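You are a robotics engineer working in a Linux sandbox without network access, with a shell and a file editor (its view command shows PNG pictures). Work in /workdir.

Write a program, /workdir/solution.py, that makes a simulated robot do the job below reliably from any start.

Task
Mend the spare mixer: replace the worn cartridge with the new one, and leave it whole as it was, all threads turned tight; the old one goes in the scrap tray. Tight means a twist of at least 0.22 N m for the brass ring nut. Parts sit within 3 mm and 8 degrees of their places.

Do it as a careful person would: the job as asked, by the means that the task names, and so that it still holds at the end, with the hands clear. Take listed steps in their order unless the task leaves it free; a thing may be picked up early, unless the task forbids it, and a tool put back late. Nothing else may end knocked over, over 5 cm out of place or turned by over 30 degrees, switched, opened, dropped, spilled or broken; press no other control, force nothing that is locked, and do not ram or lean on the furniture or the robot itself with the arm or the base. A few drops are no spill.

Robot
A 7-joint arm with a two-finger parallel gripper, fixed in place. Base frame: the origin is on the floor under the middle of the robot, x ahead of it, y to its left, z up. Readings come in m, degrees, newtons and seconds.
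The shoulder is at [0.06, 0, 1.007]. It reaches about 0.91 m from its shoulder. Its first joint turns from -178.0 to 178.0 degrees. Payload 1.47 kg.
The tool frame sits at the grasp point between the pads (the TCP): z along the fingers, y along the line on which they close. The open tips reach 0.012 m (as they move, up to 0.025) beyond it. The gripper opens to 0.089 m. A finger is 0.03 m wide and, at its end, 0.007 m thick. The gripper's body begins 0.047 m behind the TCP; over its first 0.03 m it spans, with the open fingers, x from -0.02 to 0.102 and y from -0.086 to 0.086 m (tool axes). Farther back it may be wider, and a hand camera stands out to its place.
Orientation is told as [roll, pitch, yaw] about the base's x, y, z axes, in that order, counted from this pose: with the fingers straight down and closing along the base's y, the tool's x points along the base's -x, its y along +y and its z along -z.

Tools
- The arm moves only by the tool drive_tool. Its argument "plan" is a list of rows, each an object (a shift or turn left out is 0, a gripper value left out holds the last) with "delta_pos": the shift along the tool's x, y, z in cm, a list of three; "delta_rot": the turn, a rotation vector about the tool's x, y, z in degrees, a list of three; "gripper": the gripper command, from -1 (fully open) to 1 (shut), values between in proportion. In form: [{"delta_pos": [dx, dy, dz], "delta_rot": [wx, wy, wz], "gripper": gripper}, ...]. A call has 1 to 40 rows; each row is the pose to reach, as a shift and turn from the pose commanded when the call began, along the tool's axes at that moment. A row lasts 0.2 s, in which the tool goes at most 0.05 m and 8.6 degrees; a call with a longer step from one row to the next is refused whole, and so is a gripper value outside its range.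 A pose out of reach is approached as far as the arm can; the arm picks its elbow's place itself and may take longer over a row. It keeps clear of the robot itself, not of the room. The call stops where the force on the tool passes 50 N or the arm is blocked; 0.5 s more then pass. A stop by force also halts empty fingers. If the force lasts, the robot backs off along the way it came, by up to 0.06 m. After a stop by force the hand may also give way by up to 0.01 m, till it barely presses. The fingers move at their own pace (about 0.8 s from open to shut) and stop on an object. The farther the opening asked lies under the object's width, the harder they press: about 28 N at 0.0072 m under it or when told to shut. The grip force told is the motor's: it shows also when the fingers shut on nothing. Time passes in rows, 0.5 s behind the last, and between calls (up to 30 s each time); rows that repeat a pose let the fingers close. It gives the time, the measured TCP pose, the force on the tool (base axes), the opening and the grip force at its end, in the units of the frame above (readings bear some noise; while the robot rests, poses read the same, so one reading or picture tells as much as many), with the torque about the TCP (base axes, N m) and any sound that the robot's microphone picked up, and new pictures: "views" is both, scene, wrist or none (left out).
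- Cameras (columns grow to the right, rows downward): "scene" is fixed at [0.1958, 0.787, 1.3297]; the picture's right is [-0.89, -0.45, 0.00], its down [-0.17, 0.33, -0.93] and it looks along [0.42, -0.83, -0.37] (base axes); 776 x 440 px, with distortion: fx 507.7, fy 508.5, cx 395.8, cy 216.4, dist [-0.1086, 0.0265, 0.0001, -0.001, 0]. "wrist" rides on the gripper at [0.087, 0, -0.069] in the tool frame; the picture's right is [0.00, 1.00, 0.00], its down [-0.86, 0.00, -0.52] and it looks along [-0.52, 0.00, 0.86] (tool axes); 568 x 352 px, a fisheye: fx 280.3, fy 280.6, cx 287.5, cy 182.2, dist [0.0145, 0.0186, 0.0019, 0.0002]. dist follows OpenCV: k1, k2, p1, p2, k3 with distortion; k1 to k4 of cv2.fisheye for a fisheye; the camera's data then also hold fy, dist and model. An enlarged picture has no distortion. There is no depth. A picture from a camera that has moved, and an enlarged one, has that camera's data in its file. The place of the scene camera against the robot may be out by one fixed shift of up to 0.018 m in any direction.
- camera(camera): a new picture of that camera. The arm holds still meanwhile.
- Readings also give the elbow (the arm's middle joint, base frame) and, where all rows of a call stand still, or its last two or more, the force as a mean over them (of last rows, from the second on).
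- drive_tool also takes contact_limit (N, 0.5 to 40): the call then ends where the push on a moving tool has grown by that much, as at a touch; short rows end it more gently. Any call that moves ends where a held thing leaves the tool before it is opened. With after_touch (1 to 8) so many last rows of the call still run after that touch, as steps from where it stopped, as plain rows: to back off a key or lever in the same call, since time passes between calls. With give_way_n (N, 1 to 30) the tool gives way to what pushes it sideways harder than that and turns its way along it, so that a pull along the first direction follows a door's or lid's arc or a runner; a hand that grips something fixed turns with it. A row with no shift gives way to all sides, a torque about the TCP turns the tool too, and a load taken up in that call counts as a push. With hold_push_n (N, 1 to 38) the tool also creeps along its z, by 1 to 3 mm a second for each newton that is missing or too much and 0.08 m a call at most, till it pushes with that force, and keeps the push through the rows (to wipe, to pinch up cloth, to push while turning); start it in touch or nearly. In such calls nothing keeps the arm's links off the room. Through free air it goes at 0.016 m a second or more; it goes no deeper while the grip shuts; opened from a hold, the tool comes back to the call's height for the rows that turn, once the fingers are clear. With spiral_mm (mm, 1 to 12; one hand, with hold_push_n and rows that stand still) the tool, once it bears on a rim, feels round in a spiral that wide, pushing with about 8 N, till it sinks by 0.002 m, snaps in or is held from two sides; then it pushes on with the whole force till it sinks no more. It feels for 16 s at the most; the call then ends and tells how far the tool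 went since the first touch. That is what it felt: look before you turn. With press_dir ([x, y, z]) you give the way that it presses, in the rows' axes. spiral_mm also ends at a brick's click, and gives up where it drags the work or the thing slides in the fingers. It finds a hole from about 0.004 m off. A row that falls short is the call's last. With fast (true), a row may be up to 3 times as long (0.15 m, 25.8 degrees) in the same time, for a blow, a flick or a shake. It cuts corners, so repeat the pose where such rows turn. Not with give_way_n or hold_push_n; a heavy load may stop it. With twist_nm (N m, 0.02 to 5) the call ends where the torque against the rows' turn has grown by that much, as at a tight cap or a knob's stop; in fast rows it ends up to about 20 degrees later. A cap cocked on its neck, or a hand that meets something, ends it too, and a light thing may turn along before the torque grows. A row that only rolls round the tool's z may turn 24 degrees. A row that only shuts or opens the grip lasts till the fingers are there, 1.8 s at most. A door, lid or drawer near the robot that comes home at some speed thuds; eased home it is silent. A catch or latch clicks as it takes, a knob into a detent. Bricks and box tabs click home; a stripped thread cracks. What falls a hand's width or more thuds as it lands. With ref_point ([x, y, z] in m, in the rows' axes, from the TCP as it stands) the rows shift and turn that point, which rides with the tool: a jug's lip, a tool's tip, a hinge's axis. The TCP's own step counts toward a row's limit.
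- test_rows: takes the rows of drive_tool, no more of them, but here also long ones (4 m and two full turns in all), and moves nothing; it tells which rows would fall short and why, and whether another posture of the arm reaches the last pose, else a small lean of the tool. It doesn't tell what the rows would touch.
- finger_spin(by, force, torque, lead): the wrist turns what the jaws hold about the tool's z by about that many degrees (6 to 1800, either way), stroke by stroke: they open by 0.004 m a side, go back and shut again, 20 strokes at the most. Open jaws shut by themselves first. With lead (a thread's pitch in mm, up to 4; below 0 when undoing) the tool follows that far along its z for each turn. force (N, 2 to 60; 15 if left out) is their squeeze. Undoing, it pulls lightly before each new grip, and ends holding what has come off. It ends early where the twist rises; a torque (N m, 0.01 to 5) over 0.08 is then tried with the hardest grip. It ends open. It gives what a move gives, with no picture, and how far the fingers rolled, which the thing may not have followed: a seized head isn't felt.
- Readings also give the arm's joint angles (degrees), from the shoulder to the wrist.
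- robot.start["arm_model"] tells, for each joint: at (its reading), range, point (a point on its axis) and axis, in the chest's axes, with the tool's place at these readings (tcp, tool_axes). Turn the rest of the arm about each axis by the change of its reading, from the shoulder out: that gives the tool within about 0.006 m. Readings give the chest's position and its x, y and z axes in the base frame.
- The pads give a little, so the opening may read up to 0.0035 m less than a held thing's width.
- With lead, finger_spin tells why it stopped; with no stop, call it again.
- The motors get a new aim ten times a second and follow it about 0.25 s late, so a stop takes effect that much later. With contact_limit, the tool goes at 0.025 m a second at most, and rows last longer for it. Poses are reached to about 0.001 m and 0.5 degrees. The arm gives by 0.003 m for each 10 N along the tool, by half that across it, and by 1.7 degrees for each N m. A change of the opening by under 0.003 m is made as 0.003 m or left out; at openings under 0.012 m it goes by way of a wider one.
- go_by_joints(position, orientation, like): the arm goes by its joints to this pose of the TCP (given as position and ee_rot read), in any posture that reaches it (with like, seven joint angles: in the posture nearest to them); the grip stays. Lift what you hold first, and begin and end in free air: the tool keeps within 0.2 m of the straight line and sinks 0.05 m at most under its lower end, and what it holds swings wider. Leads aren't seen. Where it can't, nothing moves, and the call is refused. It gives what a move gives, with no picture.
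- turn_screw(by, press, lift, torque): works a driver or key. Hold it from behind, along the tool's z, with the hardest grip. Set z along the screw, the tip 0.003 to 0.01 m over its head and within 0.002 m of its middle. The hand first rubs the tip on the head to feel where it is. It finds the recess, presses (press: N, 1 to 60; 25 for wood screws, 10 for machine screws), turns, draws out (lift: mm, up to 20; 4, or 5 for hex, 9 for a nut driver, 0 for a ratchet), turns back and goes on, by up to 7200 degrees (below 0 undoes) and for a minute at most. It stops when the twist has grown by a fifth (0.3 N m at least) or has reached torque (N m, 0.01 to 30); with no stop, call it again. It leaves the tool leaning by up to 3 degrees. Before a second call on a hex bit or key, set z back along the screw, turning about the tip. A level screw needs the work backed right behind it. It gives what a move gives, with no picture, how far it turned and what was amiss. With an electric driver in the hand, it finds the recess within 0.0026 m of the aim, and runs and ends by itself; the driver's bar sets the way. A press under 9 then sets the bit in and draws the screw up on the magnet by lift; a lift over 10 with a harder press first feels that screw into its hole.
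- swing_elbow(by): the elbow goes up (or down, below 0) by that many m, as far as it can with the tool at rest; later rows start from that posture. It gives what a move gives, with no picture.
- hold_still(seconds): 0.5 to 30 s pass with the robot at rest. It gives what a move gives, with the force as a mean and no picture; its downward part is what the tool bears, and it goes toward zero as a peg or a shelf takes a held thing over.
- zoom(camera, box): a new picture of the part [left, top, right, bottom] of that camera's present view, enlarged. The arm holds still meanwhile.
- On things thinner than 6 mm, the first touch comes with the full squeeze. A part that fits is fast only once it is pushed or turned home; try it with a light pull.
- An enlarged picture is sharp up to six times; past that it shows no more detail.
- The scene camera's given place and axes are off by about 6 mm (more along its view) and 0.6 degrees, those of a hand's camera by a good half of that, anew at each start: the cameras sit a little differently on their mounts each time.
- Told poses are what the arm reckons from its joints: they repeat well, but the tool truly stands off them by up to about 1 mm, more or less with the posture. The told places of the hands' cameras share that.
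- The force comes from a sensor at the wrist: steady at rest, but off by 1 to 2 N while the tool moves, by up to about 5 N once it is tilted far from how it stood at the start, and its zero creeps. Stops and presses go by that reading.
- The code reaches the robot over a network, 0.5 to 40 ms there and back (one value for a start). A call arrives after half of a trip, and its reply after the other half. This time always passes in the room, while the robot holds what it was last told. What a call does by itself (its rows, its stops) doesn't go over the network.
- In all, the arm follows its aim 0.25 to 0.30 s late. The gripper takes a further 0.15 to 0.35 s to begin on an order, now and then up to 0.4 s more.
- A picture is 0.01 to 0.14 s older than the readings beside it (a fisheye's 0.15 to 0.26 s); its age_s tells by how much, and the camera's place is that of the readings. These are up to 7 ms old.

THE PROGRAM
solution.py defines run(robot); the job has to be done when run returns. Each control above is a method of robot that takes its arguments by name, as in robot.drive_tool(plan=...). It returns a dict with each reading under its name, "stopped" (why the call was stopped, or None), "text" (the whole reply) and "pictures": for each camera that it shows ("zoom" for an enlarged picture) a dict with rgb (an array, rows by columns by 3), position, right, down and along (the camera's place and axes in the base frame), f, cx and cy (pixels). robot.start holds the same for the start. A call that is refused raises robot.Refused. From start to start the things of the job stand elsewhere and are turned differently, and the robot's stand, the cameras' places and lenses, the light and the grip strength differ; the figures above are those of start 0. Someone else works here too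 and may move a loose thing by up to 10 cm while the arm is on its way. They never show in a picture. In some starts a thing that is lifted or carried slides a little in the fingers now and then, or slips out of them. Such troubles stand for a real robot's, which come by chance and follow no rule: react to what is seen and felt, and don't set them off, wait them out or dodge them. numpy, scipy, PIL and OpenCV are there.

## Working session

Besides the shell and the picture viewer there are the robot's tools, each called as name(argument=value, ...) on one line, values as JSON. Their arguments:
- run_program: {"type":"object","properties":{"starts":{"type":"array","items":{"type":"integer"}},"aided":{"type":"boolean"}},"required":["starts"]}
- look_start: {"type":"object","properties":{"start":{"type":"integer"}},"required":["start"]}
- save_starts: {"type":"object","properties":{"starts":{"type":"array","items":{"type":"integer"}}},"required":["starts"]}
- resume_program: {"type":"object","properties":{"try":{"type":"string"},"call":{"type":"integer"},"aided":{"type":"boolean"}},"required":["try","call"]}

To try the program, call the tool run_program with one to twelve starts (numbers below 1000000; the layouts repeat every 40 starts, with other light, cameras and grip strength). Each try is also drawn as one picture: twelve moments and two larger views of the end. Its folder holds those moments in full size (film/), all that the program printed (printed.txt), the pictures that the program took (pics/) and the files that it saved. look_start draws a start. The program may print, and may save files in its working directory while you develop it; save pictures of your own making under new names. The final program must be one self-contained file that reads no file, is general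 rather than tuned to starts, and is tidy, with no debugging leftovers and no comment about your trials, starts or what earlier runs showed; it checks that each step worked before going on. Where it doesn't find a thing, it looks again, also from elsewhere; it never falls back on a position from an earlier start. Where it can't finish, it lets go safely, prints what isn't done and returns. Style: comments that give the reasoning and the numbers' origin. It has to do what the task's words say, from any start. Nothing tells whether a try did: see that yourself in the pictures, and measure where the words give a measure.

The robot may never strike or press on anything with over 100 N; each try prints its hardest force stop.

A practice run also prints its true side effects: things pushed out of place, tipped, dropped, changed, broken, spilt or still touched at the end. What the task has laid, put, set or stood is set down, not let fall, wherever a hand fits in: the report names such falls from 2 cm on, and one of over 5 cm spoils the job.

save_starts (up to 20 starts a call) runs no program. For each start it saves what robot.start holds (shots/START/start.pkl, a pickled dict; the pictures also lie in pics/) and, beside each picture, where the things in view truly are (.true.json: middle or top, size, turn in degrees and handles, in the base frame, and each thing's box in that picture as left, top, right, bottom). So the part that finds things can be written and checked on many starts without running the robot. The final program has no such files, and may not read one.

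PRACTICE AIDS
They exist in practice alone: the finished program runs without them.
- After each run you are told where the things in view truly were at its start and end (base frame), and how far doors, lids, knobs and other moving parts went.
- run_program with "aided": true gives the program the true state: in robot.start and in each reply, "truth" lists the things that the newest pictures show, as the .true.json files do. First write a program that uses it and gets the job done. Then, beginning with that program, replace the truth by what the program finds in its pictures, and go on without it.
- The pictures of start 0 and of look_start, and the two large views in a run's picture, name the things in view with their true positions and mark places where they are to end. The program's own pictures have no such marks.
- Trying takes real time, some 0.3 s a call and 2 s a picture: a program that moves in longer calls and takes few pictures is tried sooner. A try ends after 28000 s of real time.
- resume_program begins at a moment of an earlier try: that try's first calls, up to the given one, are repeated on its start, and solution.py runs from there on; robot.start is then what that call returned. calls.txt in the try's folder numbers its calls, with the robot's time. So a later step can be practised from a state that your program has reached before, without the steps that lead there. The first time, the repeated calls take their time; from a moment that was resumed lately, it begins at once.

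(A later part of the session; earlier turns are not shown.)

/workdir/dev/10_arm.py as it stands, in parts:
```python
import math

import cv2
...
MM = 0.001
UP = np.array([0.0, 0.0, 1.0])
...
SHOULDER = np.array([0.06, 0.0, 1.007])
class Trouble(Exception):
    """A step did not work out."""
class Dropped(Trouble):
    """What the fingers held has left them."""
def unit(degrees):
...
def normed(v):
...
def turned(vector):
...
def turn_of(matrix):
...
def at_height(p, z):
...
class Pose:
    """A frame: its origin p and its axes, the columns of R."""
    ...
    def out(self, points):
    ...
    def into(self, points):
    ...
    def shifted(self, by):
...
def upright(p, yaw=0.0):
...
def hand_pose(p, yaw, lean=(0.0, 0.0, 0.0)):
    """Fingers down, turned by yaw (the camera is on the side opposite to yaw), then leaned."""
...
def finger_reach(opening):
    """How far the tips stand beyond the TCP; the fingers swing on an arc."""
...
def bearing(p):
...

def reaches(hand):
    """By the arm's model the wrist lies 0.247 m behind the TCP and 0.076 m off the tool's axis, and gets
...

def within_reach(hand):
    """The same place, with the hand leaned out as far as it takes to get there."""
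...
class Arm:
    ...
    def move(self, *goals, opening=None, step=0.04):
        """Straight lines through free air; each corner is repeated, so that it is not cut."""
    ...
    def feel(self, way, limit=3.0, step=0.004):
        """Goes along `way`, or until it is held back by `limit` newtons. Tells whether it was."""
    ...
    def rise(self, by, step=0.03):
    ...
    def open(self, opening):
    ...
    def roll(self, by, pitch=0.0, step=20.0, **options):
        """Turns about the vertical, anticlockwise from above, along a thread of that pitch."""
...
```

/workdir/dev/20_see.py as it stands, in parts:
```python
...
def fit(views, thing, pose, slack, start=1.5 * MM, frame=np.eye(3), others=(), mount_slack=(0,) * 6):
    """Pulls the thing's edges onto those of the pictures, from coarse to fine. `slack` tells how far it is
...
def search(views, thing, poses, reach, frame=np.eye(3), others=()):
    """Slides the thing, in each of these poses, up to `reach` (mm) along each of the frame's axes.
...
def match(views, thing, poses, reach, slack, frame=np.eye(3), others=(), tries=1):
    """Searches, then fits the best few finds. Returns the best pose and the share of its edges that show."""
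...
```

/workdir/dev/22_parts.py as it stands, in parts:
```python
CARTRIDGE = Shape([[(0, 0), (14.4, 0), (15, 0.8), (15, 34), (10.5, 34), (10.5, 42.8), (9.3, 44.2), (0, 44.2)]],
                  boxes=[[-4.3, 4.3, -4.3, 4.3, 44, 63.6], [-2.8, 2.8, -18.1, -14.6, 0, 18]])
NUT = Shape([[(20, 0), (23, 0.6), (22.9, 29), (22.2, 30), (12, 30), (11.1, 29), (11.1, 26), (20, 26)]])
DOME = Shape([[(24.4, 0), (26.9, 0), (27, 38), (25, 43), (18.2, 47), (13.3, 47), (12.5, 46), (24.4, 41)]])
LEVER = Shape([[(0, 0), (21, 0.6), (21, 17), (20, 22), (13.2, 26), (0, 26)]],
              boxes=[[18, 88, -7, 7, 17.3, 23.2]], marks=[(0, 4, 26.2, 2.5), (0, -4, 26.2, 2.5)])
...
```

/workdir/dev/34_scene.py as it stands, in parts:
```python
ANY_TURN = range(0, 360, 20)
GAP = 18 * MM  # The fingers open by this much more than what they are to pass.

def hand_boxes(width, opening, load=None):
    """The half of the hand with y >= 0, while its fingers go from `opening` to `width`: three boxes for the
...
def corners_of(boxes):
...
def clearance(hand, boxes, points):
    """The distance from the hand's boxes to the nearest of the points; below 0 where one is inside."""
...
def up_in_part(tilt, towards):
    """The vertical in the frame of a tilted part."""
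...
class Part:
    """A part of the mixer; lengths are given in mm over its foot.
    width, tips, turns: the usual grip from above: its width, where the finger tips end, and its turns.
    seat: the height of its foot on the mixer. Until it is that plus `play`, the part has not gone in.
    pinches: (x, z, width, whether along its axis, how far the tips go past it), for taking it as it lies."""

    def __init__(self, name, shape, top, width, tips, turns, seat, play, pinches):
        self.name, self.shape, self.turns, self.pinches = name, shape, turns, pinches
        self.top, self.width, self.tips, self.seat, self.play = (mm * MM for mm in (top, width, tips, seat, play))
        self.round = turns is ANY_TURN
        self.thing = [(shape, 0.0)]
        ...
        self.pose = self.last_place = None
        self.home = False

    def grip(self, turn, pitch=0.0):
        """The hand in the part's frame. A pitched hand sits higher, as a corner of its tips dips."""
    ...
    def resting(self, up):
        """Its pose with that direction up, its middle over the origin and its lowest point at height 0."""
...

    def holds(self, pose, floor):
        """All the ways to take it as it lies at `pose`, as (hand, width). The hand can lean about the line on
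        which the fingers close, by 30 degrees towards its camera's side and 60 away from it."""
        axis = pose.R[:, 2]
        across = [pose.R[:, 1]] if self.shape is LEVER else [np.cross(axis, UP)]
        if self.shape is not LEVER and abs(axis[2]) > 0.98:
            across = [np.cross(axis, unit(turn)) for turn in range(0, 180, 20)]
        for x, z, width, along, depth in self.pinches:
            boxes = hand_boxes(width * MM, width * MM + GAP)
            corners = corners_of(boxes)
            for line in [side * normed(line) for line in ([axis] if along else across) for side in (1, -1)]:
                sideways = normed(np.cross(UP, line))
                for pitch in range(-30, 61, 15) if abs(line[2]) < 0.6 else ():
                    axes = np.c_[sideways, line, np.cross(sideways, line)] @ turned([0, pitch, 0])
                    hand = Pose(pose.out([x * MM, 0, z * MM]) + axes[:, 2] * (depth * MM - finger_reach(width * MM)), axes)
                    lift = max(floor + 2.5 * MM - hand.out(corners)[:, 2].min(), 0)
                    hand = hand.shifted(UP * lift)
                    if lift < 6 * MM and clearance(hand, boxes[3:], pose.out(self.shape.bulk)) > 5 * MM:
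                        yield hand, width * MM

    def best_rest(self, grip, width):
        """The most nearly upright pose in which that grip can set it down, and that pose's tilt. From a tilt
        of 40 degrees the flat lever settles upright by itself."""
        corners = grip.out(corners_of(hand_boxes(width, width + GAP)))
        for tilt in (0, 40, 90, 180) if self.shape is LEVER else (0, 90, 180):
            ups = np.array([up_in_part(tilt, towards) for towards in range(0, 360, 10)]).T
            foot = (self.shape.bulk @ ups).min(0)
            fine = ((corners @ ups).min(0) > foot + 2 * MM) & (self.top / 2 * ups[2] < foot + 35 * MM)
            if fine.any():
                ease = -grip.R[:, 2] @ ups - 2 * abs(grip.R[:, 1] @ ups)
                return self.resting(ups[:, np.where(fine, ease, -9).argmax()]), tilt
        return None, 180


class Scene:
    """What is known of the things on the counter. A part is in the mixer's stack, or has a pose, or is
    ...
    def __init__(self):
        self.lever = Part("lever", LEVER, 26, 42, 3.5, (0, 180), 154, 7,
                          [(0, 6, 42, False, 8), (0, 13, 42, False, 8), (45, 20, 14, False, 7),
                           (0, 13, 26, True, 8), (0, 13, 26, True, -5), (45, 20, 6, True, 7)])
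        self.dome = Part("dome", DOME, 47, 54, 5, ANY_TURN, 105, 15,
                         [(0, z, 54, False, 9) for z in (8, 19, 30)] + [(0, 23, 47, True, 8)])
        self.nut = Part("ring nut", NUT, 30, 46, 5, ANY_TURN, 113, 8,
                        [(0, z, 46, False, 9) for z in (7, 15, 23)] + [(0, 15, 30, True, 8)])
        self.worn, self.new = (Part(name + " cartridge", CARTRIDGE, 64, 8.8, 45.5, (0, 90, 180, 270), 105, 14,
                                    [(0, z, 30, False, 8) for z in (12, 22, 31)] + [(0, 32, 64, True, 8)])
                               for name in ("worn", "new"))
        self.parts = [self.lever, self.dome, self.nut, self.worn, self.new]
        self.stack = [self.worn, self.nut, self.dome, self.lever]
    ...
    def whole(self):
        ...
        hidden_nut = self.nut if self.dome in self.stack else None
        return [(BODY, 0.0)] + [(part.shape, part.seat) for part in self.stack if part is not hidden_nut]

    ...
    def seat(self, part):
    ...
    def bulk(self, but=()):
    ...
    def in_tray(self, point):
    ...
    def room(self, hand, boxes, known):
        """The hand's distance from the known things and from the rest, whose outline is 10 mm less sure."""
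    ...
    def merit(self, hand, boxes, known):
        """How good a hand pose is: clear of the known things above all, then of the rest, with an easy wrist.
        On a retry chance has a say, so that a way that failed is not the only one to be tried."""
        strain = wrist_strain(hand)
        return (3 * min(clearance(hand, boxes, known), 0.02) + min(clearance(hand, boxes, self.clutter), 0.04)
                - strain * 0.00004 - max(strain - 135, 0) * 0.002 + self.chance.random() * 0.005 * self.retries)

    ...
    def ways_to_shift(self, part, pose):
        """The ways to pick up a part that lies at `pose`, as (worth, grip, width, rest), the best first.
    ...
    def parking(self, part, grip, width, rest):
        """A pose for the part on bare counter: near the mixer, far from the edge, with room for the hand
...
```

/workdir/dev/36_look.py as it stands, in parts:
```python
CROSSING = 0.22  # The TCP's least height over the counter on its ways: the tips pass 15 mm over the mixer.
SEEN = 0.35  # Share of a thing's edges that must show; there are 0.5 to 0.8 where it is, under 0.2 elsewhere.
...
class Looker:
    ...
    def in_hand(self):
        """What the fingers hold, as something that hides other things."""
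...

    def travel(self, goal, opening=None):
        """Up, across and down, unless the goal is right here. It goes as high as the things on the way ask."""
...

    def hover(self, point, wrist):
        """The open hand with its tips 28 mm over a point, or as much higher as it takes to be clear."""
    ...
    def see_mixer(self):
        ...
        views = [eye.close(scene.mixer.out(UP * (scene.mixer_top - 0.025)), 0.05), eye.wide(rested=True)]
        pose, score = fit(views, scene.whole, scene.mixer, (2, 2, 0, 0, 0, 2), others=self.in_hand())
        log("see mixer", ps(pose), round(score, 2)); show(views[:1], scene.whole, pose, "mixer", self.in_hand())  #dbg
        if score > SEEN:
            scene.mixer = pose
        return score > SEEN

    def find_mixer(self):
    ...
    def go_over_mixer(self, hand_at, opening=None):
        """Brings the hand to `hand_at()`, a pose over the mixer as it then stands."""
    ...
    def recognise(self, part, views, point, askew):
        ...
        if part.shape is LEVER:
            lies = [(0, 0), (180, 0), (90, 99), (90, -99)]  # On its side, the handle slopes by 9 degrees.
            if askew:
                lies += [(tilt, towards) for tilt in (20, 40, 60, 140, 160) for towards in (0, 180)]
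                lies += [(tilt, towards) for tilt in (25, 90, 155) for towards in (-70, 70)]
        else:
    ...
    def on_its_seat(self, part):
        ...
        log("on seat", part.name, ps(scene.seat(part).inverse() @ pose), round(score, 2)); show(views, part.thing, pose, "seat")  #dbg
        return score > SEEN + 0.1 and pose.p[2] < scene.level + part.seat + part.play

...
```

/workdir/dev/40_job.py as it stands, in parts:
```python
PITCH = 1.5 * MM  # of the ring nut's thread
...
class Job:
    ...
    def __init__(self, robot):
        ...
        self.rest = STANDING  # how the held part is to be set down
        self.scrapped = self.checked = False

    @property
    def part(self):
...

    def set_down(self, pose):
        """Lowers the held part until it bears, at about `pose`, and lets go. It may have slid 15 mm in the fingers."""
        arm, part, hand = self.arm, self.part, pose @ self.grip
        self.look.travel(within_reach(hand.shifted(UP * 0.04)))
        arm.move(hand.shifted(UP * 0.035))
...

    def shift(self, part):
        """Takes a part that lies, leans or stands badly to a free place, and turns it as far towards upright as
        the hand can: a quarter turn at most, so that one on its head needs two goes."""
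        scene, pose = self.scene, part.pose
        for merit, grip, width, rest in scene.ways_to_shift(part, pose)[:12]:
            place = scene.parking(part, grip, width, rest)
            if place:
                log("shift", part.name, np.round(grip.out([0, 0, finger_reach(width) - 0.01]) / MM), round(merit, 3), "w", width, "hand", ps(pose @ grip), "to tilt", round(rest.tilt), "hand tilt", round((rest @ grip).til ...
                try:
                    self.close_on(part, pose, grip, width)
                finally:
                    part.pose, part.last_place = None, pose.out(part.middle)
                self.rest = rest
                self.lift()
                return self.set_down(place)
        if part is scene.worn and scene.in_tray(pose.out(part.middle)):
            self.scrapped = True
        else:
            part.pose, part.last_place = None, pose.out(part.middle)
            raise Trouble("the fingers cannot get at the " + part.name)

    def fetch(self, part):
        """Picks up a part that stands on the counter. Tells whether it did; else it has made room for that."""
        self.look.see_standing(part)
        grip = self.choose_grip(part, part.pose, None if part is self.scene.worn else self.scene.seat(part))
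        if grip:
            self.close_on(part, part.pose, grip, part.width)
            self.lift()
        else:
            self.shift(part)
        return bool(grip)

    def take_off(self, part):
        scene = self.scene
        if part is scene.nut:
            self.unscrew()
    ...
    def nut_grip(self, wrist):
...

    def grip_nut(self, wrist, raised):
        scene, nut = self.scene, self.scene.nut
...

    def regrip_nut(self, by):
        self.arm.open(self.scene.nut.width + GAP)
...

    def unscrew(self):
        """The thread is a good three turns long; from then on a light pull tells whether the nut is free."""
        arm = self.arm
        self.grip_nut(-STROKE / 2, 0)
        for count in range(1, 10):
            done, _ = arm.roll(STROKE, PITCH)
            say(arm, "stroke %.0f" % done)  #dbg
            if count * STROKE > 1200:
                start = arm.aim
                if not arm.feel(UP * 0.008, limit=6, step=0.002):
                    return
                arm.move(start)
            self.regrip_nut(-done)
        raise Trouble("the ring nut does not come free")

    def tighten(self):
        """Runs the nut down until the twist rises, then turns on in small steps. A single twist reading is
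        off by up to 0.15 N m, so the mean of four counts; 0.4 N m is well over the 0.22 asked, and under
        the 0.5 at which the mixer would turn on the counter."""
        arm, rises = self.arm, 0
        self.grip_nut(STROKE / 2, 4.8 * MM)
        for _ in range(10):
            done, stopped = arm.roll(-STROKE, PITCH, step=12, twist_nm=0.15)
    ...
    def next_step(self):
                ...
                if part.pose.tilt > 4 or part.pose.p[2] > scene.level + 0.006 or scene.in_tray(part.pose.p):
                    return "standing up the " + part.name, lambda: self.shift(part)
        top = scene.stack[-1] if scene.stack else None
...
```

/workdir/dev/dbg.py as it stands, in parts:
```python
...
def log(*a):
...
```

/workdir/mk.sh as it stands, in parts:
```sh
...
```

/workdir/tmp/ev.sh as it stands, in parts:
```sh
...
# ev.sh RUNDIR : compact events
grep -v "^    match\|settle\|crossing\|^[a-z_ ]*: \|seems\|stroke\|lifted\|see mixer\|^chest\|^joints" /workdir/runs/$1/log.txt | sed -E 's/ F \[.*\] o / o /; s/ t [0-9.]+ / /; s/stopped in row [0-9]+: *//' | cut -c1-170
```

View /workdir/tmp/g.jpg

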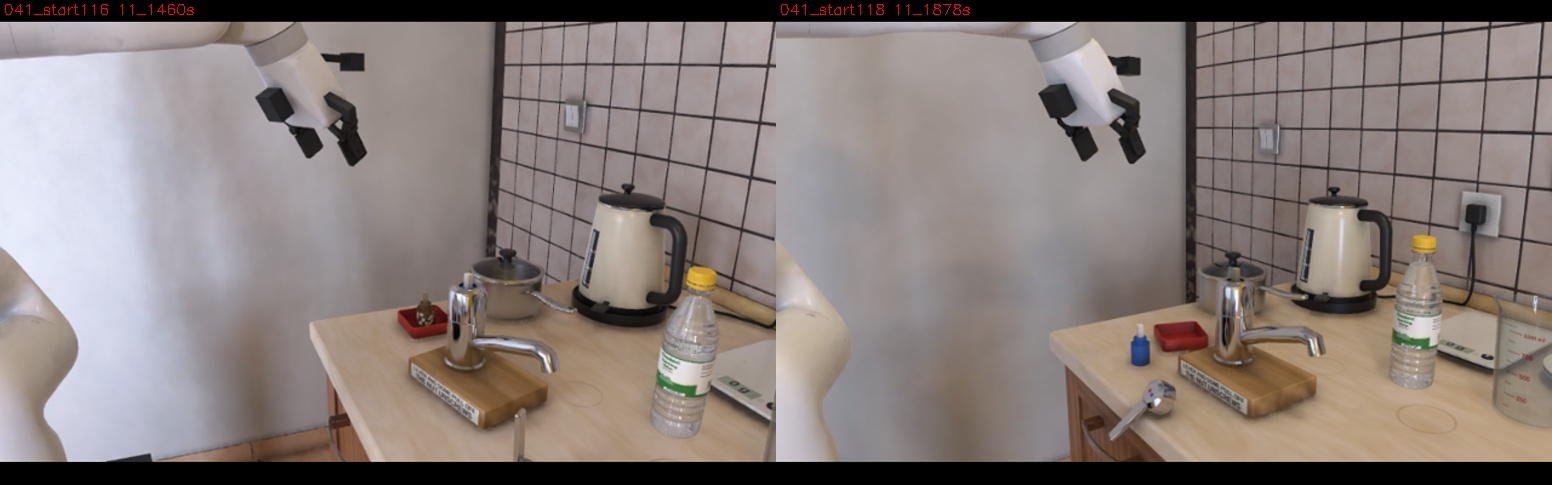

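```bash
cd /workdir && cp -r dev old/dev_ctx4 && python - <<'E'
def sub(p,*pairs):
    s=open(p).read()
    for a,b in pairs:
        assert s.count(a)==1,(p,a,s.count(a))
        s=s.replace(a,b)
    open(p,'w').write(s)
def between(p,a,b):
    s=open(p).read(); return s[s.index(a):s.index(b)]
sub('dev/10_arm.py',(between('dev/10_arm.py','def reaches(hand)','def within_reach'),'''def stretch(hand):
    """From the shoulder to the wrist, which by the arm's model is 0.247 m behind the TCP and 0.076 m off its axis."""
    x, y, z = hand.into(SHOULDER)
    return math.hypot(math.hypot(x, y) - 0.076, z + 0.247)


def reaches(hand):
    """The straight arm spans 0.649 m; 3 mm are kept in hand."""
    return stretch(hand) < 0.646


'''))
p='dev/34_scene.py'
sub(p,('''    pinches: (x, z, width, whether along its axis, how far the tips go past it), for taking it as it lies."""''',
'''    pinches, for taking it as it lies: (x, z, width, line, how far the tips go past that point); the fingers close
    along the part's x, y or z, or on any line across its round wall."""'''),
(between(p,'    def holds(self','class Scene'),'''    def holds(self, pose, floor):
        """All the ways to take it as it lies at `pose`, as (hand, width). The hand can lean about the line on
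        which the fingers close, by 30 degrees towards its camera's side and 60 away from it."""
        axis, own = pose.R[:, 2], pose.out(self.shape.bulk)
        lines = {name: [line] for name, line in zip("xyz", pose.R.T)}
        lines["round"] = np.cross(axis, [UP] if abs(axis[2]) < 0.98 else [unit(turn) for turn in range(0, 180, 20)])
        for x, z, width, name, depth in self.pinches:
            boxes = hand_boxes(width * MM, width * MM + GAP)
            corners, point = corners_of(boxes), pose.out([x * MM, 0, z * MM])
            for line in [side * normed(line) for line in lines[name] for side in (1, -1) if abs(normed(line)[2]) < 0.6]:
                sideways = normed(np.cross(UP, line))
                beyond = own[abs((own - point) @ line) > (width / 2 + 4) * MM]
                for pitch, offset in itertools.product(range(-30, 61, 15), (0, -7, 7) if name == "z" else (0,)):
                    axes = np.c_[sideways, line, np.cross(sideways, line)] @ turned([0, pitch, 0])
                    hand = Pose(point + axes @ [offset * MM, 0, depth * MM - finger_reach(width * MM)], axes)
                    lift = max(floor + 2.5 * MM - hand.out(corners)[:, 2].min(), 0)
                    hand = hand.shifted(UP * lift)
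                    if lift < 6 * MM and clearance(hand, boxes[3:], own) > 5 * MM and clearance(hand, boxes, beyond) > 1.4 * MM:
                        yield hand, width * MM

    def best_rest(self, grip, width):
        """The most nearly upright pose in which that grip can set it down, with no finger under it, and that
        pose's tilt. The flat lever falls upright by itself from a tilt of under 59 degrees."""
        corners = grip.out(corners_of(hand_boxes(width, width + GAP)))
        for tilt in (0, 25, 40, 50, 90, 180) if self.shape is LEVER else (0, 90, 180):
            ways = ON_ITS_SIDE if self.shape is LEVER and tilt == 90 else range(0, 360, 10)
            ups = np.array([up_in_part(tilt, towards) for towards in ways]).T
            foot, slope = (self.shape.bulk @ ups).min(0), abs(grip.R[:, 1] @ ups)
            fine = ((corners @ ups).min(0) > foot + 2 * MM) & (self.top / 2 * ups[2] < foot + 35 * MM) & (slope < 0.35)
            if fine.any():
                return self.resting(ups[:, np.where(fine, -grip.R[:, 2] @ ups - 2 * slope, -9).argmax()]), tilt
        return None, 180


'''),
(between(p,'        self.lever = Part(','        self.parts = ['),'''        self.lever = Part("lever", LEVER, 26, 42, 3.5, (0, 180), 154, 7,
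                          [(0, z, 42, line, 8) for z in (-2, 0, 6, 13) for line in ("x", "y", "round")]
                          + [(x, 20, 14, "y", 7) for x in (45, 65)] + [(0, 13, 26, "z", 8), (55, 20, 6, "z", 7)])
        self.dome = Part("dome", DOME, 47, 54, 5, ANY_TURN, 105, 15,
                         [(0, z, 54, "round", 9) for z in (8, 19, 30)] + [(0, 23, 47, "z", 8)])
        self.nut = Part("ring nut", NUT, 30, 46, 5, ANY_TURN, 113, 8,
                        [(0, z, 46, "round", 9) for z in (7, 15, 23)] + [(0, 15, 30, "z", 8)])
        self.worn, self.new = (Part(name + " cartridge", CARTRIDGE, 64, 8.8, 45.5, (0, 90, 180, 270), 105, 14,
                                    [(0, z, 30, "round", 8) for z in (3, 12, 22, 31)] + [(0, 32, 64, "z", 8)])
                               for name in ("worn", "new"))
'''),
('GAP = 18 * MM','ON_ITS_SIDE = (99, -99)  # Which way is up in a lever that lies on its side: the handle slopes by 9 degrees.\nGAP = 18 * MM'),
('''with an easy wrist.
        On a retry''','''with an easy wrist and
        an arm that is not folded up. On a retry'''),
('''- max(strain - 135, 0) * 0.002 + self.chance''','''- max(strain - 135, 0) * 0.002 - 0.4 * max(0.38 - stretch(hand), 0)
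                + self.chance'''))
sub('dev/10_arm.py',('import math\n','import itertools\nimport math\n'))
p='dev/36_look.py'
sub(p,(between(p,'    def travel(','    def hover('),'''    def travel(self, goal, opening=None, lowest=CROSSING):
        """Up, across and down, unless the goal is right here. It goes as high as the things on the way ask."""
        arm, scene = self.arm, self.scene
        arm.aim = start = arm.pose
        corners = []
        if np.linalg.norm((goal.p - start.p)[:2]) > 0.02 or np.linalg.norm(turn_of(goal.R @ start.R.T)) > 25:
            known = scene.bulk()
            boxes = hand_boxes(0, max(arm.opening, opening or 0),
                               self.load[1].out(self.load[0].shape.bulk) if arm.held_width else None)
            for height in scene.level + np.arange(lowest, 0.35, 0.03):
                ends = [within_reach(Pose(at_height(end.p, max(end.p[2], height)), end.R)) for end in (start, goal)]
                way = arm.line(*ends, 0.04)
                if (min(hand.out(corners_of(boxes))[:, 2].min() for hand in way) > scene.level + 0.02
                        and all(scene.room(hand, boxes, known) > 0.008 for hand in way)):
                    break
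            corners = [end for end, own in zip(ends, (start, goal)) if end.p[2] > own.p[2] + 0.003]
            if abs(height - scene.level - CROSSING) > 0.001: log("  crossing", round(height - scene.level, 2))  #dbg
        arm.move(*corners, goal, opening=opening)

'''),
('''        pose, score = fit(views, scene.whole, scene.mixer, (2, 2, 0, 0, 0, 2), others=self.in_hand())
''','''        pose, score = fit(views, scene.whole, scene.mixer, (2, 2, 0, 0, 0, 2), others=self.in_hand())
        if score < 0.56:  # The round parts fit at any turn, and give up to 0.5 without the board.
            poses = [pose @ upright(np.zeros(3), by) for by in range(-88, 89, 4)]
            pose, score = max((pose, score), match(views, scene.whole, poses, (8, 8, 0), (2, 2, 0, 0, 0, 2),
                                                   others=self.in_hand(), tries=2), key=lambda found: found[1])
'''),
('''            lies = [(0, 0), (180, 0), (90, 99), (90, -99)]  # On its side, the handle slopes by 9 degrees.
''','''            lies = [(0, 0), (180, 0), (90, 0)] + [(90, towards) for towards in ON_ITS_SIDE]
'''),
('''for towards in (-70, 70)]''','''for towards in (-70, 70)] + [(90, -130), (90, 130)]'''))
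p='dev/40_job.py'
sub(p,('def set_down(self, pose):','def set_down(self, pose, lowest=CROSSING):'),
('self.look.travel(within_reach(hand.shifted(UP * 0.04)))','self.look.travel(within_reach(hand.shifted(UP * 0.04)), lowest=lowest)'),
(between(p,'    def shift(','    def fetch('),'''    def shift(self, part):
        """Takes a part to a free place, low over the counter, and turns it as far towards upright as the hand can:
        a quarter turn at most, so that one on its head needs two goes. Tells whether there was a way."""
        scene, pose = self.scene, part.pose
        for merit, grip, width, rest in scene.ways_to_shift(part, pose)[:12]:
            place = scene.parking(part, grip, width, rest)
            if place:
                log("shift", part.name, np.round(grip.out([0, 0, finger_reach(width) - 0.01]) / MM), round(merit, 3), "w", round(width / MM), "hand", ps(pose @ grip), "to tilt", round(rest.tilt), "hand tilt", round((rest @ grip).tilt))  #dbg
                try:
                    self.close_on(part, pose, grip, width)
                finally:
                    part.pose, part.last_place = None, pose.out(part.middle)
                self.rest = rest
                self.lift()
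                self.set_down(place, lowest=0.07)
                return True
        return False

    def set_free(self, part):
        """Shifts a part that lies, leans or stands badly; if it cannot be got at, first the parts next to it."""
        scene, middle = self.scene, part.pose.out(part.middle)
        if self.shift(part):
            return
        if part is scene.worn and scene.in_tray(middle):
            self.scrapped = True
            return
        own = cKDTree(part.pose.out(part.shape.bulk))
        gaps = {other: own.query(other.pose.out(other.shape.bulk))[0].min() for other in scene.parts
                if other.pose and other is not part and not (other is scene.worn and self.scrapped)}
        moved = any(self.shift(other) for other in sorted(gaps, key=gaps.get) if gaps[other] < 0.05)
        part.pose, part.last_place = None, middle
        if not moved:
            raise Trouble("the fingers cannot get at the " + part.name)

'''),
('''        else:
            self.shift(part)
        return bool(grip)''','''        else:
            self.set_free(part)
        return bool(grip)'''),
('lambda: self.shift(part)','lambda: self.set_free(part)'),
('''        """The thread is a good three turns long; from then on a light pull tells whether the nut is free."""
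        arm = self.arm
        self.grip_nut(-STROKE / 2, 0)
        for count in range(1, 10):
            done, _ = arm.roll(STROKE, PITCH)
            say(arm, "stroke %.0f" % done)  #dbg
            if count * STROKE > 1200:
                start = arm.aim
                if not arm.feel(UP * 0.008, limit=6, step=0.002):
                    return
                arm.move(start)
            self.regrip_nut(-done)
''','''        """The thread is a good three turns long; from then on a light pull tells whether the nut is free."""
        arm = self.arm
        self.grip_nut(-STROKE / 2, 0)
        for count in range(10):
            if self.unscrewed > 1200:
                start = arm.aim
                stuck = arm.feel(UP * 0.008, limit=6, step=0.002)
                say(arm, "pull")  #dbg
                if not stuck:
                    return
                arm.move(start)
            if count:
                self.regrip_nut(-STROKE)
            self.unscrewed += arm.roll(STROKE, PITCH)[0]
            say(arm, "stroke")  #dbg
'''),
('        self.scrapped = self.checked = False\n','        self.scrapped = self.checked = False\n        self.unscrewed = 0  # degrees\n'))
E
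cat > dev/e6.py <<'E'


# practice only: drops the nut back on its seat once
def run(robot):
    job = Job(robot)
    plain, left = Job.lift, [2]
    def lift(self):
        plain(self)
        if self.part is self.scene.nut and left[0] and not self.scrapped:
            left[0] -= 1
            self.arm.rise(0.05 if left[0] else 0.001)
            width = self.arm.held_width
            self.arm.open(width + 0.007)
            log("FAKE DROP")
            raise Dropped("dropped")
    Job.lift = lift
    def stop(self, part): raise KeyError
    Job.put_on = stop
    try: job.work()
    except KeyError: pass
E
./mk.sh dev/e6.py
```

```text
(no output)
```

run_program(starts=[111,115])

```text
start 111: the program ran to its end; ended at 392 s after 233 calls; force stops 0; side effects: none; picture: runs/042_start111/film.png
truly, at the start (base frame, m): spare mixer middle [0.562, -0.194, 0.928], turned -129.0 degrees; new cartridge middle [0.488, 0.007, 0.897], turned 49.0 degrees; chrome dome middle [0.596, -0.152, 0.994], turned -129.0 degrees; mixer lever middle [0.575, -0.178, 1.032], turned -129.0 degrees; mixer scrap top [0.595, 0.023, 0.869], turned -49.0 degrees
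truly, at the end (base frame, m): spare mixer middle [0.564, -0.2, 0.928], turned -115.0 degrees; new cartridge middle [0.488, 0.007, 0.897], turned 49.0 degrees; brass ring nut middle [0.704, -0.081, 0.88], turned 155.0 degrees; chrome dome middle [0.496, -0.42, 0.889], turned -86.0 degrees; mixer lever middle [0.557, -0.356, 0.878], turned 153.0 degrees; worn cartridge middle [0.596, 0.024, 0.901], turned 140.0 degrees; mixer scrap top [0.595, 0.023, 0.869], turned -49.0 degrees; scrap tray middle [0.595, 0.023, 0.876], turned -49.0 degrees; milk pan lid middle [0.77, 0.126, 0.957], turned -90.0 degrees; milk pan middle [0.77, 0.06, 0.904], turned -90.0 degrees; kettle switch middle [0.878, -0.018, 0.903], turned to 0.0 degrees (shut 0.0, open 14.0); water bottle middle [0.78, -0.29, 0.971], turned -90.0 degrees; water bottle cap middle [0.78, -0.29, 1.075], turned -90.0 degrees; kettle middle [0.975, 0.006, 0.979], turned -90.0 degrees; kettle base middle [0.975, 0.038, 0.876], turned -90.0 degrees; kettle lid middle [0.976, 0.034, 1.08], turned to -0.0 degrees (shut 0.0, open 82.0)
truly, parts that move: kettle switch turns from 0 (shut) to 14 (open) degrees: 0 at the start, 0 to 0 on the way, 0 at the end; kettle lid turns from 0 (shut) to 82 (open) degrees: -0 at the start, -0 to -0 on the way, -0 at the end; kitchen scale tare button slides from 0 (shut) to 2 (open) mm: -0 at the start, -0 to -0 on the way, -0 at the end
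taking off the lever: it left the fingers
taking off the ring nut: dropped
taking off the ring nut: dropped

start 115: the program ran to its end; ended at 346 s after 203 calls; force stops 0; side effects: none; picture: runs/042_start115/film.png
truly, at the start (base frame, m): spare mixer middle [0.666, -0.151, 0.928], turned -101.0 degrees; new cartridge middle [0.589, 0.206, 0.897], turned -150.0 degrees; chrome dome middle [0.677, -0.098, 0.994], turned -101.0 degrees; mixer lever middle [0.67, -0.131, 1.032], turned -101.0 degrees; mixer scrap top [0.688, 0.099, 0.869], turned -109.0 degrees
truly, at the end (base frame, m): spare mixer middle [0.666, -0.151, 0.928], turned -101.0 degrees; new cartridge middle [0.589, 0.206, 0.897], turned -150.0 degrees; brass ring nut middle [0.558, 0.107, 0.88], turned -16.0 degrees; chrome dome middle [0.578, -0.294, 0.889], turned 120.0 degrees; mixer lever middle [0.578, -0.012, 0.878], turned -90.0 degrees; worn cartridge middle [0.689, 0.1, 0.901], turned 140.0 degrees; mixer scrap top [0.688, 0.099, 0.869], turned -109.0 degrees; scrap tray middle [0.688, 0.099, 0.876], turned -109.0 degrees; milk pan lid middle [0.87, 0.176, 0.957], turned -90.0 degrees; milk pan middle [0.87, 0.11, 0.904], turned -90.0 degrees; kettle switch middle [0.978, 0.032, 0.903], turned to 0.0 degrees (shut 0.0, open 14.0); kettle middle [1.075, 0.056, 0.979], turned -90.0 degrees; water bottle middle [0.88, -0.24, 0.971], turned -90.0 degrees; kettle base middle [1.075, 0.088, 0.876], turned -90.0 degrees; kettle lid middle [1.076, 0.084, 1.08], turned to -0.0 degrees (shut 0.0, open 82.0); water bottle cap middle [0.88, -0.24, 1.075], turned -90.0 degrees
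truly, parts that move: kettle switch turns from 0 (shut) to 14 (open) degrees: 0 at the start, 0 to 0 on the way, 0 at the end; kettle lid turns from 0 (shut) to 82 (open) degrees: -0 at the start, -0 to -0 on the way, -0 at the end; kitchen scale tare button slides from 0 (shut) to 2 (open) mm: -0 at the start, -0 to -0 on the way, -0 at the end
taking off the ring nut: dropped
standing up the ring nut: dropped
```

```bash
cd /workdir && for s in 111 115; do echo == $s; grep -v "^    match\|crossing\|settle" runs/042_start$s/log.txt | sed -E 's/ t [0-9.]+ / /; s/stopped in row [0-9]+: *//; s/J \[.*//' | cut -c1-150 | awk '/FAKE/{f=1} /putting on/{f=0} f' | head -32; done
```

```text
== 111
FAKE DROP
   TROUBLE dropped [595.0, -151.6, 1098.8] F [0.2, -0.2, 0.1] M [0.04, 0.04, 0.01] o 0.0524 0.1   
STEP finding the ring nut 243.1
on seat ring nut [-0.2, -0.0, 4.7] yaw 0.0 tilt 0.0 0.79
STEP taking off the ring nut 253.3
see mixer [595.2, -152.2, 865.3] yaw -127.9 tilt 0.0 0.51
   grip ring nut [595.3, -152.4, 1006.7] F [0.0, 0.1, 0.3] M [0.01, -0.01, 0.0] o 0.0452 28.2   
   pull [595.3, -152.4, 1006.7] F [0.0, 0.3, 0.3] M [0.01, 0.04, 0.0] o 0.0452 27.6 
   stroke [591.9, -153.1, 1006.1] F [-10.3, 1.0, 0.5] M [0.08, 0.1, -0.26] o 0.0456 26.3   
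   pull [592.1, -153.2, 1006.0] F [-0.3, 0.0, 0.2] M [0.06, 0.01, 0.0] o 0.0456 26.2 
   stroke [591.7, -152.8, 1008.4] F [-0.3, 0.6, -0.6] M [0.11, 0.0, 0.01] o 0.0456 27.6   
   pull [592.0, -153.3, 1016.4] F [0.0, -0.2, -0.7] M [0.05, -0.01, 0.01] o 0.0456 27.5   
   lifted [591.9, -153.0, 1028.0] F [0.0, -0.3, -0.5] M [0.08, 0.0, 0.0] o 0.0456 28.2   
FAKE DROP
   TROUBLE dropped [592.6, -152.9, 1047.7] F [0.1, -0.2, 0.2] M [0.06, 0.03, -0.01] o 0.0532 0.0   
STEP finding the ring nut 299.1
on seat ring nut [2.2, -3.2, 4.8] yaw 0.0 tilt 0.0 0.77
STEP taking off the ring nut 309.1
see mixer [591.5, -152.0, 865.3] yaw -121.9 tilt 0.0 0.53
   grip ring nut [591.2, -151.9, 1006.5] F [0.1, 0.0, 0.3] M [0.03, 0.0, 0.02] o 0.0456 27.5   
   pull [591.2, -151.9, 1006.5] F [-0.3, 0.3, 0.2] M [0.03, 0.0, 0.0] o 0.0456 27.6 
   stroke [587.6, -153.0, 1006.2] F [-9.5, 1.2, 0.2] M [0.02, 0.15, -0.34] o 0.046 27.4   
   pull [587.5, -153.0, 1006.3] F [-1.6, 0.7, 0.1] M [0.07, 0.03, 0.0] o 0.046 27.3 
   stroke [587.3, -152.2, 1007.7] F [-1.9, 1.5, -0.7] M [0.06, 0.06, 0.0] o 0.0456 27.2   
   pull [587.7, -153.7, 1015.8] F [-0.3, 0.0, -0.5] M [0.02, -0.03, 0.01] o 0.0456 26.8   
   lifted [588.7, -153.4, 1028.3] F [0.2, -0.2, -0.5] M [0.04, 0.02, 0.01] o 0.0456 27.2   
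   set down ring nut, off by -3.6 [703.9, -82.8, 889.9] F [-0.5, -0.1, 0.7] M [0.04, -0.02, 0.01] o 0.0456 26.5 
STEP taking off the worn cartridge 354.8
see mixer [586.7, -151.4, 865.3] yaw -115.0 tilt 0.0 0.63
   grip worn cartridge [586.8, -151.2, 1040.1] F [-0.5, 0.0, -0.1] M [0.01, -0.03, 0.02] o 0.0092 27.6   
   lifted [586.6, -151.5, 1052.5] F [0.0, -0.4, -0.5] M [0.07, 0.01, 0.02] o 0.0092 27.5   
see tray [595.8, 21.8, 865.3] yaw 40.0 tilt 0.0 0.69
== 115
FAKE DROP
   TROUBLE dropped [677.4, -99.0, 1099.4] F [-0.5, 0.0, 0.5] M [0.01, -0.07, -0.01] o 0.0525 0.0   
STEP finding the ring nut 195.8
on seat ring nut [-1.7, 1.9, 8.1] yaw -0.0 tilt 0.0 0.44
recognise ring nut [ 677.  -99. 1012.] True [676.0, -98.3, 987.4] yaw -2.4 tilt 9.0 0.67
second look [676.1, -98.2, 987.5] yaw -2.3 tilt 9.0 0.73
STEP standing up the ring nut 229.1
shift ring nut [-0. -0. 24.] 0.235 w 46 hand [679.8, -97.8, 1024.1] yaw 20.0 tilt 178.7 to tilt 0 hand tilt 171
   grip ring nut [679.2, -97.6, 1024.0] F [0.2, -0.3, 0.6] M [0.0, 0.01, 0.0] o 0.0459 27.9   
   lifted [679.1, -97.6, 1036.0] F [-0.1, -0.2, -0.1] M [0.03, -0.02, 0.0] o 0.0459 26.8   
FAKE DROP
   TROUBLE dropped [679.6, -97.4, 1055.1] F [0.0, 0.0, 0.3] M [0.01, -0.01, 0.01] o 0.0531 0.0   
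STEP finding the ring nut 251.8
on seat ring nut [-2.1, 2.7, 7.6] yaw -0.0 tilt 0.0 0.42
recognise ring nut [ 677.  -99. 1012.] True [676.3, -97.8, 987.2] yaw -2.5 tilt 10.4 0.66
second look [676.6, -97.8, 987.4] yaw -2.6 tilt 10.3 0.72
STEP standing up the ring nut 285.4
shift ring nut [-0. -0. 16.] 0.237 w 46 hand [679.0, -95.9, 1016.1] yaw -0.0 tilt 176.3 to tilt 0 hand tilt 170
   grip ring nut [678.7, -96.2, 1015.8] F [0.1, -0.4, 0.3] M [0.05, 0.02, -0.01] o 0.0456 27.8   
   lifted [678.7, -96.4, 1028.0] F [-0.2, 0.0, -0.5] M [0.0, -0.05, -0.01] o 0.0456 27.3   
   set down ring nut, off by 0.2 [557.2, 109.5, 894.2] F [-0.1, -0.2, 0.4] M [0.03, 0.0, 0.0] o 0.0456 27.3 
STEP taking off the worn cartridge 313.3
see mixer [676.8, -98.0, 865.6] yaw -100.9 tilt 0.0 0.58
   grip worn cartridge [676.8, -97.9, 1040.0] F [-0.2, 0.0, 0.6] M [-0.01, -0.02, 0.0] o 0.0093 27.7   
   lifted [676.7, -98.1, 1052.7] F [-0.3, -0.2, -0.1] M [0.03, -0.05, -0.02] o 0.0093 27.7   
see tray [688.8, 99.8, 865.6] yaw 70.0 tilt 0.0 0.75
   set down worn cartridge, off by 0.2 [687.7, 98.9, 939.2] F [-0.3, 0.0, 1.2] M [-0.03, -0.05, -0.02] o 0.0093 27.7 
```

```bash
cd /workdir && cat > tmp/ed.py <<'E'
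def sub(p,*pairs):
    s=open(p).read()
    for a,b in pairs:
        assert s.count(a)==1,(p,a,s.count(a))
        s=s.replace(a,b)
    open(p,'w').write(s)
def between(p,a,b):
    s=open(p).read(); return s[s.index(a):s.index(b,s.index(a))]
E
PYTHONPATH=tmp python - <<'E'
from ed import *
p='dev/34_scene.py'
sub(p,('''    seat: the height of its foot on the mixer. Until it is that plus `play`, the part has not gone in.
''','''    seat: the height of its foot on the mixer. Put on loosely it stands `proud` of that; over `play` it has not gone in.
'''),
('turns, seat, play, pinches):','turns, seat, proud, play, pinches):'),
('''        self.top, self.width, self.tips, self.seat, self.play = (mm * MM for mm in (top, width, tips, seat, play))
''','''        self.top, self.width, self.tips = top * MM, width * MM, tips * MM
        self.seat, self.proud, self.play = seat * MM, proud * MM, play * MM
'''),
('''        self.home = False

''','''        self.home = True

    @property
    def foot(self):
        """The height of its foot while it is on the mixer."""
        return self.seat + (0 if self.home else self.proud)

'''),
('154, 7,','154, 1.2, 7,'),('105, 15,','105, 1.5, 15,'),('113, 8,','113, 4.8, 8,'),('105, 14,','105, 0, 14,'),
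('[(part.shape, part.seat) for part in self.stack if','[(part.shape, part.foot) for part in self.stack if'))
sub('dev/36_look.py',('score > SEEN + 0.1 and pose.p[2] < scene.level + part.seat + part.play','score > SEEN + 0.2'))
p='dev/40_job.py'
sub(p,(between(p,'    def grip_nut(','    def regrip_nut'),'''    def grip_nut(self, wrist):
        scene, nut = self.scene, self.scene.nut
        up = UP * (scene.mixer_top + 0.01 - nut.seat)
        self.look.go_over_mixer(lambda: (scene.seat(nut) @ self.nut_grip(wrist)).shifted(up), nut.width + GAP)
        self.close_on(nut, scene.mixer @ Pose(UP * nut.foot), self.nut_grip(wrist), nut.width, exact=True)

'''),
(between(p,'    def unscrew(','    def tighten'),'''    def unscrew(self):
        """The thread is a good three turns long; from then on a light pull tells whether the nut is free. One that
        has fallen back is caught by the thread's start and would turn the mixer along, so it is eased off."""
        arm = self.arm
        self.grip_nut(-STROKE / 2)
        for _ in range(10):
            done, _ = arm.roll(STROKE, PITCH) if self.unscrewed < 1200 else arm.roll(90, PITCH, step=3, twist_nm=0.12)
            self.unscrewed += done
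            say(arm, "stroke %.0f" % done)  #dbg
            if self.unscrewed >= 1200:
                start = arm.aim
                if not arm.feel(UP * 0.008, limit=6, step=0.002):
                    return
                say(arm, "pull")  #dbg
                arm.move(start)
            self.regrip_nut(-done)
        raise Trouble("the ring nut does not come free")

'''),
('''        self.grip_nut(STROKE / 2, 4.8 * MM)
''','''        self.grip_nut(STROKE / 2)
        self.unscrewed = 0
'''))
E
./mk.sh dev/e6.py
```

```text
(no output)
```

run_program(starts=[111])

```text
start 111: the program ran to its end; ended at 333 s after 208 calls; force stops 0; side effects: none; picture: runs/043_start111/film.png
truly, at the start (base frame, m): spare mixer middle [0.562, -0.194, 0.928], turned -129.0 degrees; new cartridge middle [0.488, 0.007, 0.897], turned 49.0 degrees; chrome dome middle [0.596, -0.152, 0.994], turned -129.0 degrees; mixer lever middle [0.575, -0.178, 1.032], turned -129.0 degrees; mixer scrap top [0.595, 0.023, 0.869], turned -49.0 degrees
truly, at the end (base frame, m): spare mixer middle [0.562, -0.194, 0.928], turned -129.0 degrees; new cartridge middle [0.488, 0.007, 0.897], turned 49.0 degrees; brass ring nut middle [0.495, 0.106, 0.88], turned 17.0 degrees; chrome dome middle [0.599, -0.334, 0.889], turned 120.0 degrees; mixer lever middle [0.508, -0.36, 0.878], turned 150.0 degrees; worn cartridge middle [0.596, 0.024, 0.901], turned 160.0 degrees; mixer scrap top [0.595, 0.023, 0.869], turned -49.0 degrees; scrap tray middle [0.595, 0.023, 0.876], turned -49.0 degrees; milk pan lid middle [0.77, 0.126, 0.957], turned -90.0 degrees; milk pan middle [0.77, 0.06, 0.904], turned -90.0 degrees; kettle switch middle [0.878, -0.018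, 0.903], turned to 0.0 degrees (shut 0.0, open 14.0); water bottle middle [0.78, -0.29, 0.971], turned -90.0 degrees; water bottle cap middle [0.78, -0.29, 1.075], turned -90.0 degrees; kettle middle [0.975, 0.006, 0.979], turned -90.0 degrees; kettle base middle [0.975, 0.038, 0.876], turned -90.0 degrees; kettle lid middle [0.976, 0.034, 1.08], turned to -0.0 degrees (shut 0.0, open 82.0)
truly, parts that move: kettle switch turns from 0 (shut) to 14 (open) degrees: 0 at the start, 0 to 0 on the way, 0 at the end; kettle lid turns from 0 (shut) to 82 (open) degrees: -0 at the start, -0 to -0 on the way, -0 at the end; kitchen scale tare button slides from 0 (shut) to 2 (open) mm: -0 at the start, -0 to -0 on the way, -0 at the end; store cupboard door turns from 0 (shut) to 100 (open) degrees: 0 at the start, 0 to 0 on the way, 0 at the end
taking off the ring nut: dropped
taking off the ring nut: dropped
```

```bash
cd /workdir && for s in 111; do echo == $s; grep -v "^    match\|crossing\|settle" runs/043_start$s/log.txt | sed -E 's/ t [0-9.]+ / /; s/stopped in row [0-9]+: *//; s/J \[.*//' | cut -c1-150 | awk '/FAKE/{f=1} /putting on/{f=0} f' | head -32; done
```

```text
== 111
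FAKE DROP
   TROUBLE dropped [595.5, -152.4, 1099.0] F [-0.1, -0.1, 0.1] M [0.03, -0.02, -0.01] o 0.0524 0.1   
STEP finding the ring nut 178.1
on seat ring nut [0.2, 0.4, 4.3] yaw -0.0 tilt 0.0 0.77
STEP taking off the ring nut 188.4
see mixer [595.2, -152.2, 865.3] yaw -128.5 tilt 0.0 0.67
   grip ring nut [595.4, -152.3, 1011.2] F [0.0, 0.1, -0.1] M [-0.01, 0.01, 0.03] o 0.0452 27.8   
   stroke 2 [594.8, -153.0, 1011.2] F [-1.7, -0.9, 0.4] M [0.07, 0.02, 0.03] o 0.0452 27.7 
   pull [594.8, -152.9, 1011.1] F [-0.3, -0.5, 0.0] M [0.05, 0.06, 0.01] o 0.0452 28.2 
   stroke 2 [594.6, -152.9, 1011.3] F [-1.7, -1.2, 0.2] M [0.12, 0.03, 0.02] o 0.0452 28.5 
   pull [594.7, -152.8, 1011.3] F [-0.7, -0.8, 0.0] M [0.04, 0.08, 0.02] o 0.0452 27.9 
   stroke 3 [596.1, -151.7, 1011.2] F [0.8, 0.5, 0.3] M [0.01, -0.05, 0.01] o 0.0452 27.6 
   pull [596.1, -152.2, 1011.4] F [0.0, 0.1, 0.1] M [0.05, 0.0, 0.0] o 0.0452 28.2 
   stroke 90 [595.1, -152.2, 1011.5] F [-3.1, 3.5, 0.4] M [0.07, 0.06, 0.0] o 0.0452 27.7   
   lifted [596.0, -152.6, 1031.3] F [0.1, -0.1, -0.6] M [0.04, 0.02, 0.0] o 0.0452 27.8   
FAKE DROP
   TROUBLE dropped [595.7, -152.7, 1050.2] F [0.1, -0.3, 0.1] M [0.06, 0.02, 0.0] o 0.0524 0.0   
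STEP finding the ring nut 241.0
on seat ring nut [0.1, 0.2, 4.5] yaw -0.0 tilt 0.0 0.77
STEP taking off the ring nut 248.8
see mixer [595.2, -152.6, 865.3] yaw -128.5 tilt 0.0 0.61
   grip ring nut [595.4, -152.2, 1010.4] F [-0.1, 0.0, 0.0] M [0.02, 0.0, -0.01] o 0.0452 27.9   
   stroke 2 [595.5, -152.2, 1010.7] F [-0.2, 0.0, 0.3] M [0.02, -0.03, 0.0] o 0.0452 28.2 
   lifted [595.4, -152.1, 1029.1] F [0.2, -0.2, -0.6] M [0.06, 0.04, 0.01] o 0.0452 27.1   
   set down ring nut, off by 0.7 [495.4, 105.5, 893.3] F [-0.4, -0.2, 0.8] M [0.04, 0.02, 0.02] o 0.0452 28.3 
STEP taking off the worn cartridge 293.5
see mixer [595.2, -152.4, 865.3] yaw -128.7 tilt 0.0 0.64
   grip worn cartridge [594.9, -152.5, 1040.7] F [0.2, 0.0, 0.0] M [0.02, 0.01, 0.01] o 0.0088 28.1   
   lifted [594.8, -152.3, 1051.8] F [-0.4, -0.2, -0.9] M [0.05, -0.04, 0.0] o 0.0088 27.6   
see tray [595.8, 21.8, 865.3] yaw 40.0 tilt 0.0 0.66
   set down worn cartridge, off by 3.4 [595.2, 21.8, 943.1] F [0.3, -0.1, 0.5] M [0.04, 0.0, 0.01] o 0.0088 27.2 
```

```bash
cd /workdir && sed -i 's/arm.feel(UP \* 0.008, limit=6, step=0.002)/arm.feel(UP * 0.008, limit=8, step=0.002)/' dev/40_job.py && cat > dev/e7.py <<'E'


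# practice only: takes the mixer apart, then drops parts on purpose and has them stood up again
class Ready(Exception): pass
WHO, COUNT = ("lever", "lever", "lever", "dome", "nut", "new"), 10
def print(*a, **k):
    import builtins
    if "file" in k: builtins.print(*a, **k)
def run(robot):
    job = Job(robot); scene, arm = job.scene, job.arm
    rng = np.random.default_rng(int(robot.start["pictures"]["wrist"]["rgb"].sum()))
    def ready(self, part): raise Ready
    Job.put_on = ready
    def settle():
        try: return job.work()
        except Ready: return None
    stuck = settle()
    for k in range(COUNT):
        if stuck: break
        part = getattr(scene, rng.choice(WHO))
        try:
            if job.fetch(part):
                way = (scene.mixer.p - arm.pose.p) * [1, 1, 0]
                s = rng.uniform(-0.3, 1 - 0.04 / np.linalg.norm(way))
                z = 0.22 if s > 0 else rng.uniform(0.1, 0.22)
                goal = at_height(arm.pose.p + way * max(s, 0), scene.level + z)
                job.look.travel(within_reach(hand_pose(goal, bearing(goal) + 180 + rng.uniform(-110, 110), [*rng.normal(0, 5, 2), 0])))
                arm.open(arm.held_width + 0.007)
                log("FAKE DROP", part.name, np.round((arm.pose.p - UP * scene.level) / MM))
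                raise Dropped("dropped")
        except Trouble as t:
            log("TROUBLE", t); job.get_clear(t)
        t0 = arm.reading["clock"]
        stuck = settle()
        log("GYM", k, part.name, "stuck at %s" % stuck if stuck else "ok", round(arm.reading["clock"] - t0))
        if scene.stack: break
E
cat > tmp/gym.py <<'E'
import sys,glob,re
for d in sorted(glob.glob('/workdir/runs/%s_start*'%sys.argv[1])):
    out=[]
    for l in open(d+'/log.txt'):
        if l.startswith('FAKE'): out=[]
        elif l.startswith('second look'):
            t=re.search(r'([\d.]+)\] yaw \S+ tilt ([\d.]+) ([\d.]+)',l)
            if float(t[3])>0.4: out.append('%.0f°'%float(t[2]))
        elif l.startswith('shift'): out.append('>'+('' if l.split()[1] in ''.join(out[:0])+'zz' else l.split()[1][0])+re.search(r'to tilt (\d+)',l)[1])
        elif 'TROUBLE' in l and 'dropped' not in l: out.append('!'+' '.join(l.split('TROUBLE')[1].split('[')[0].split()[-5:]))
        elif l.startswith('GYM'):
            o=[]; [o.append(x) for x in out if o[-2:].count(x)==0 or len(sys.argv)>2]
            print(d[-3:],l[4:].strip(),' '.join(o)[:170]); out=[]
E
./mk.sh dev/e7.py
```

```text
(no output)
```

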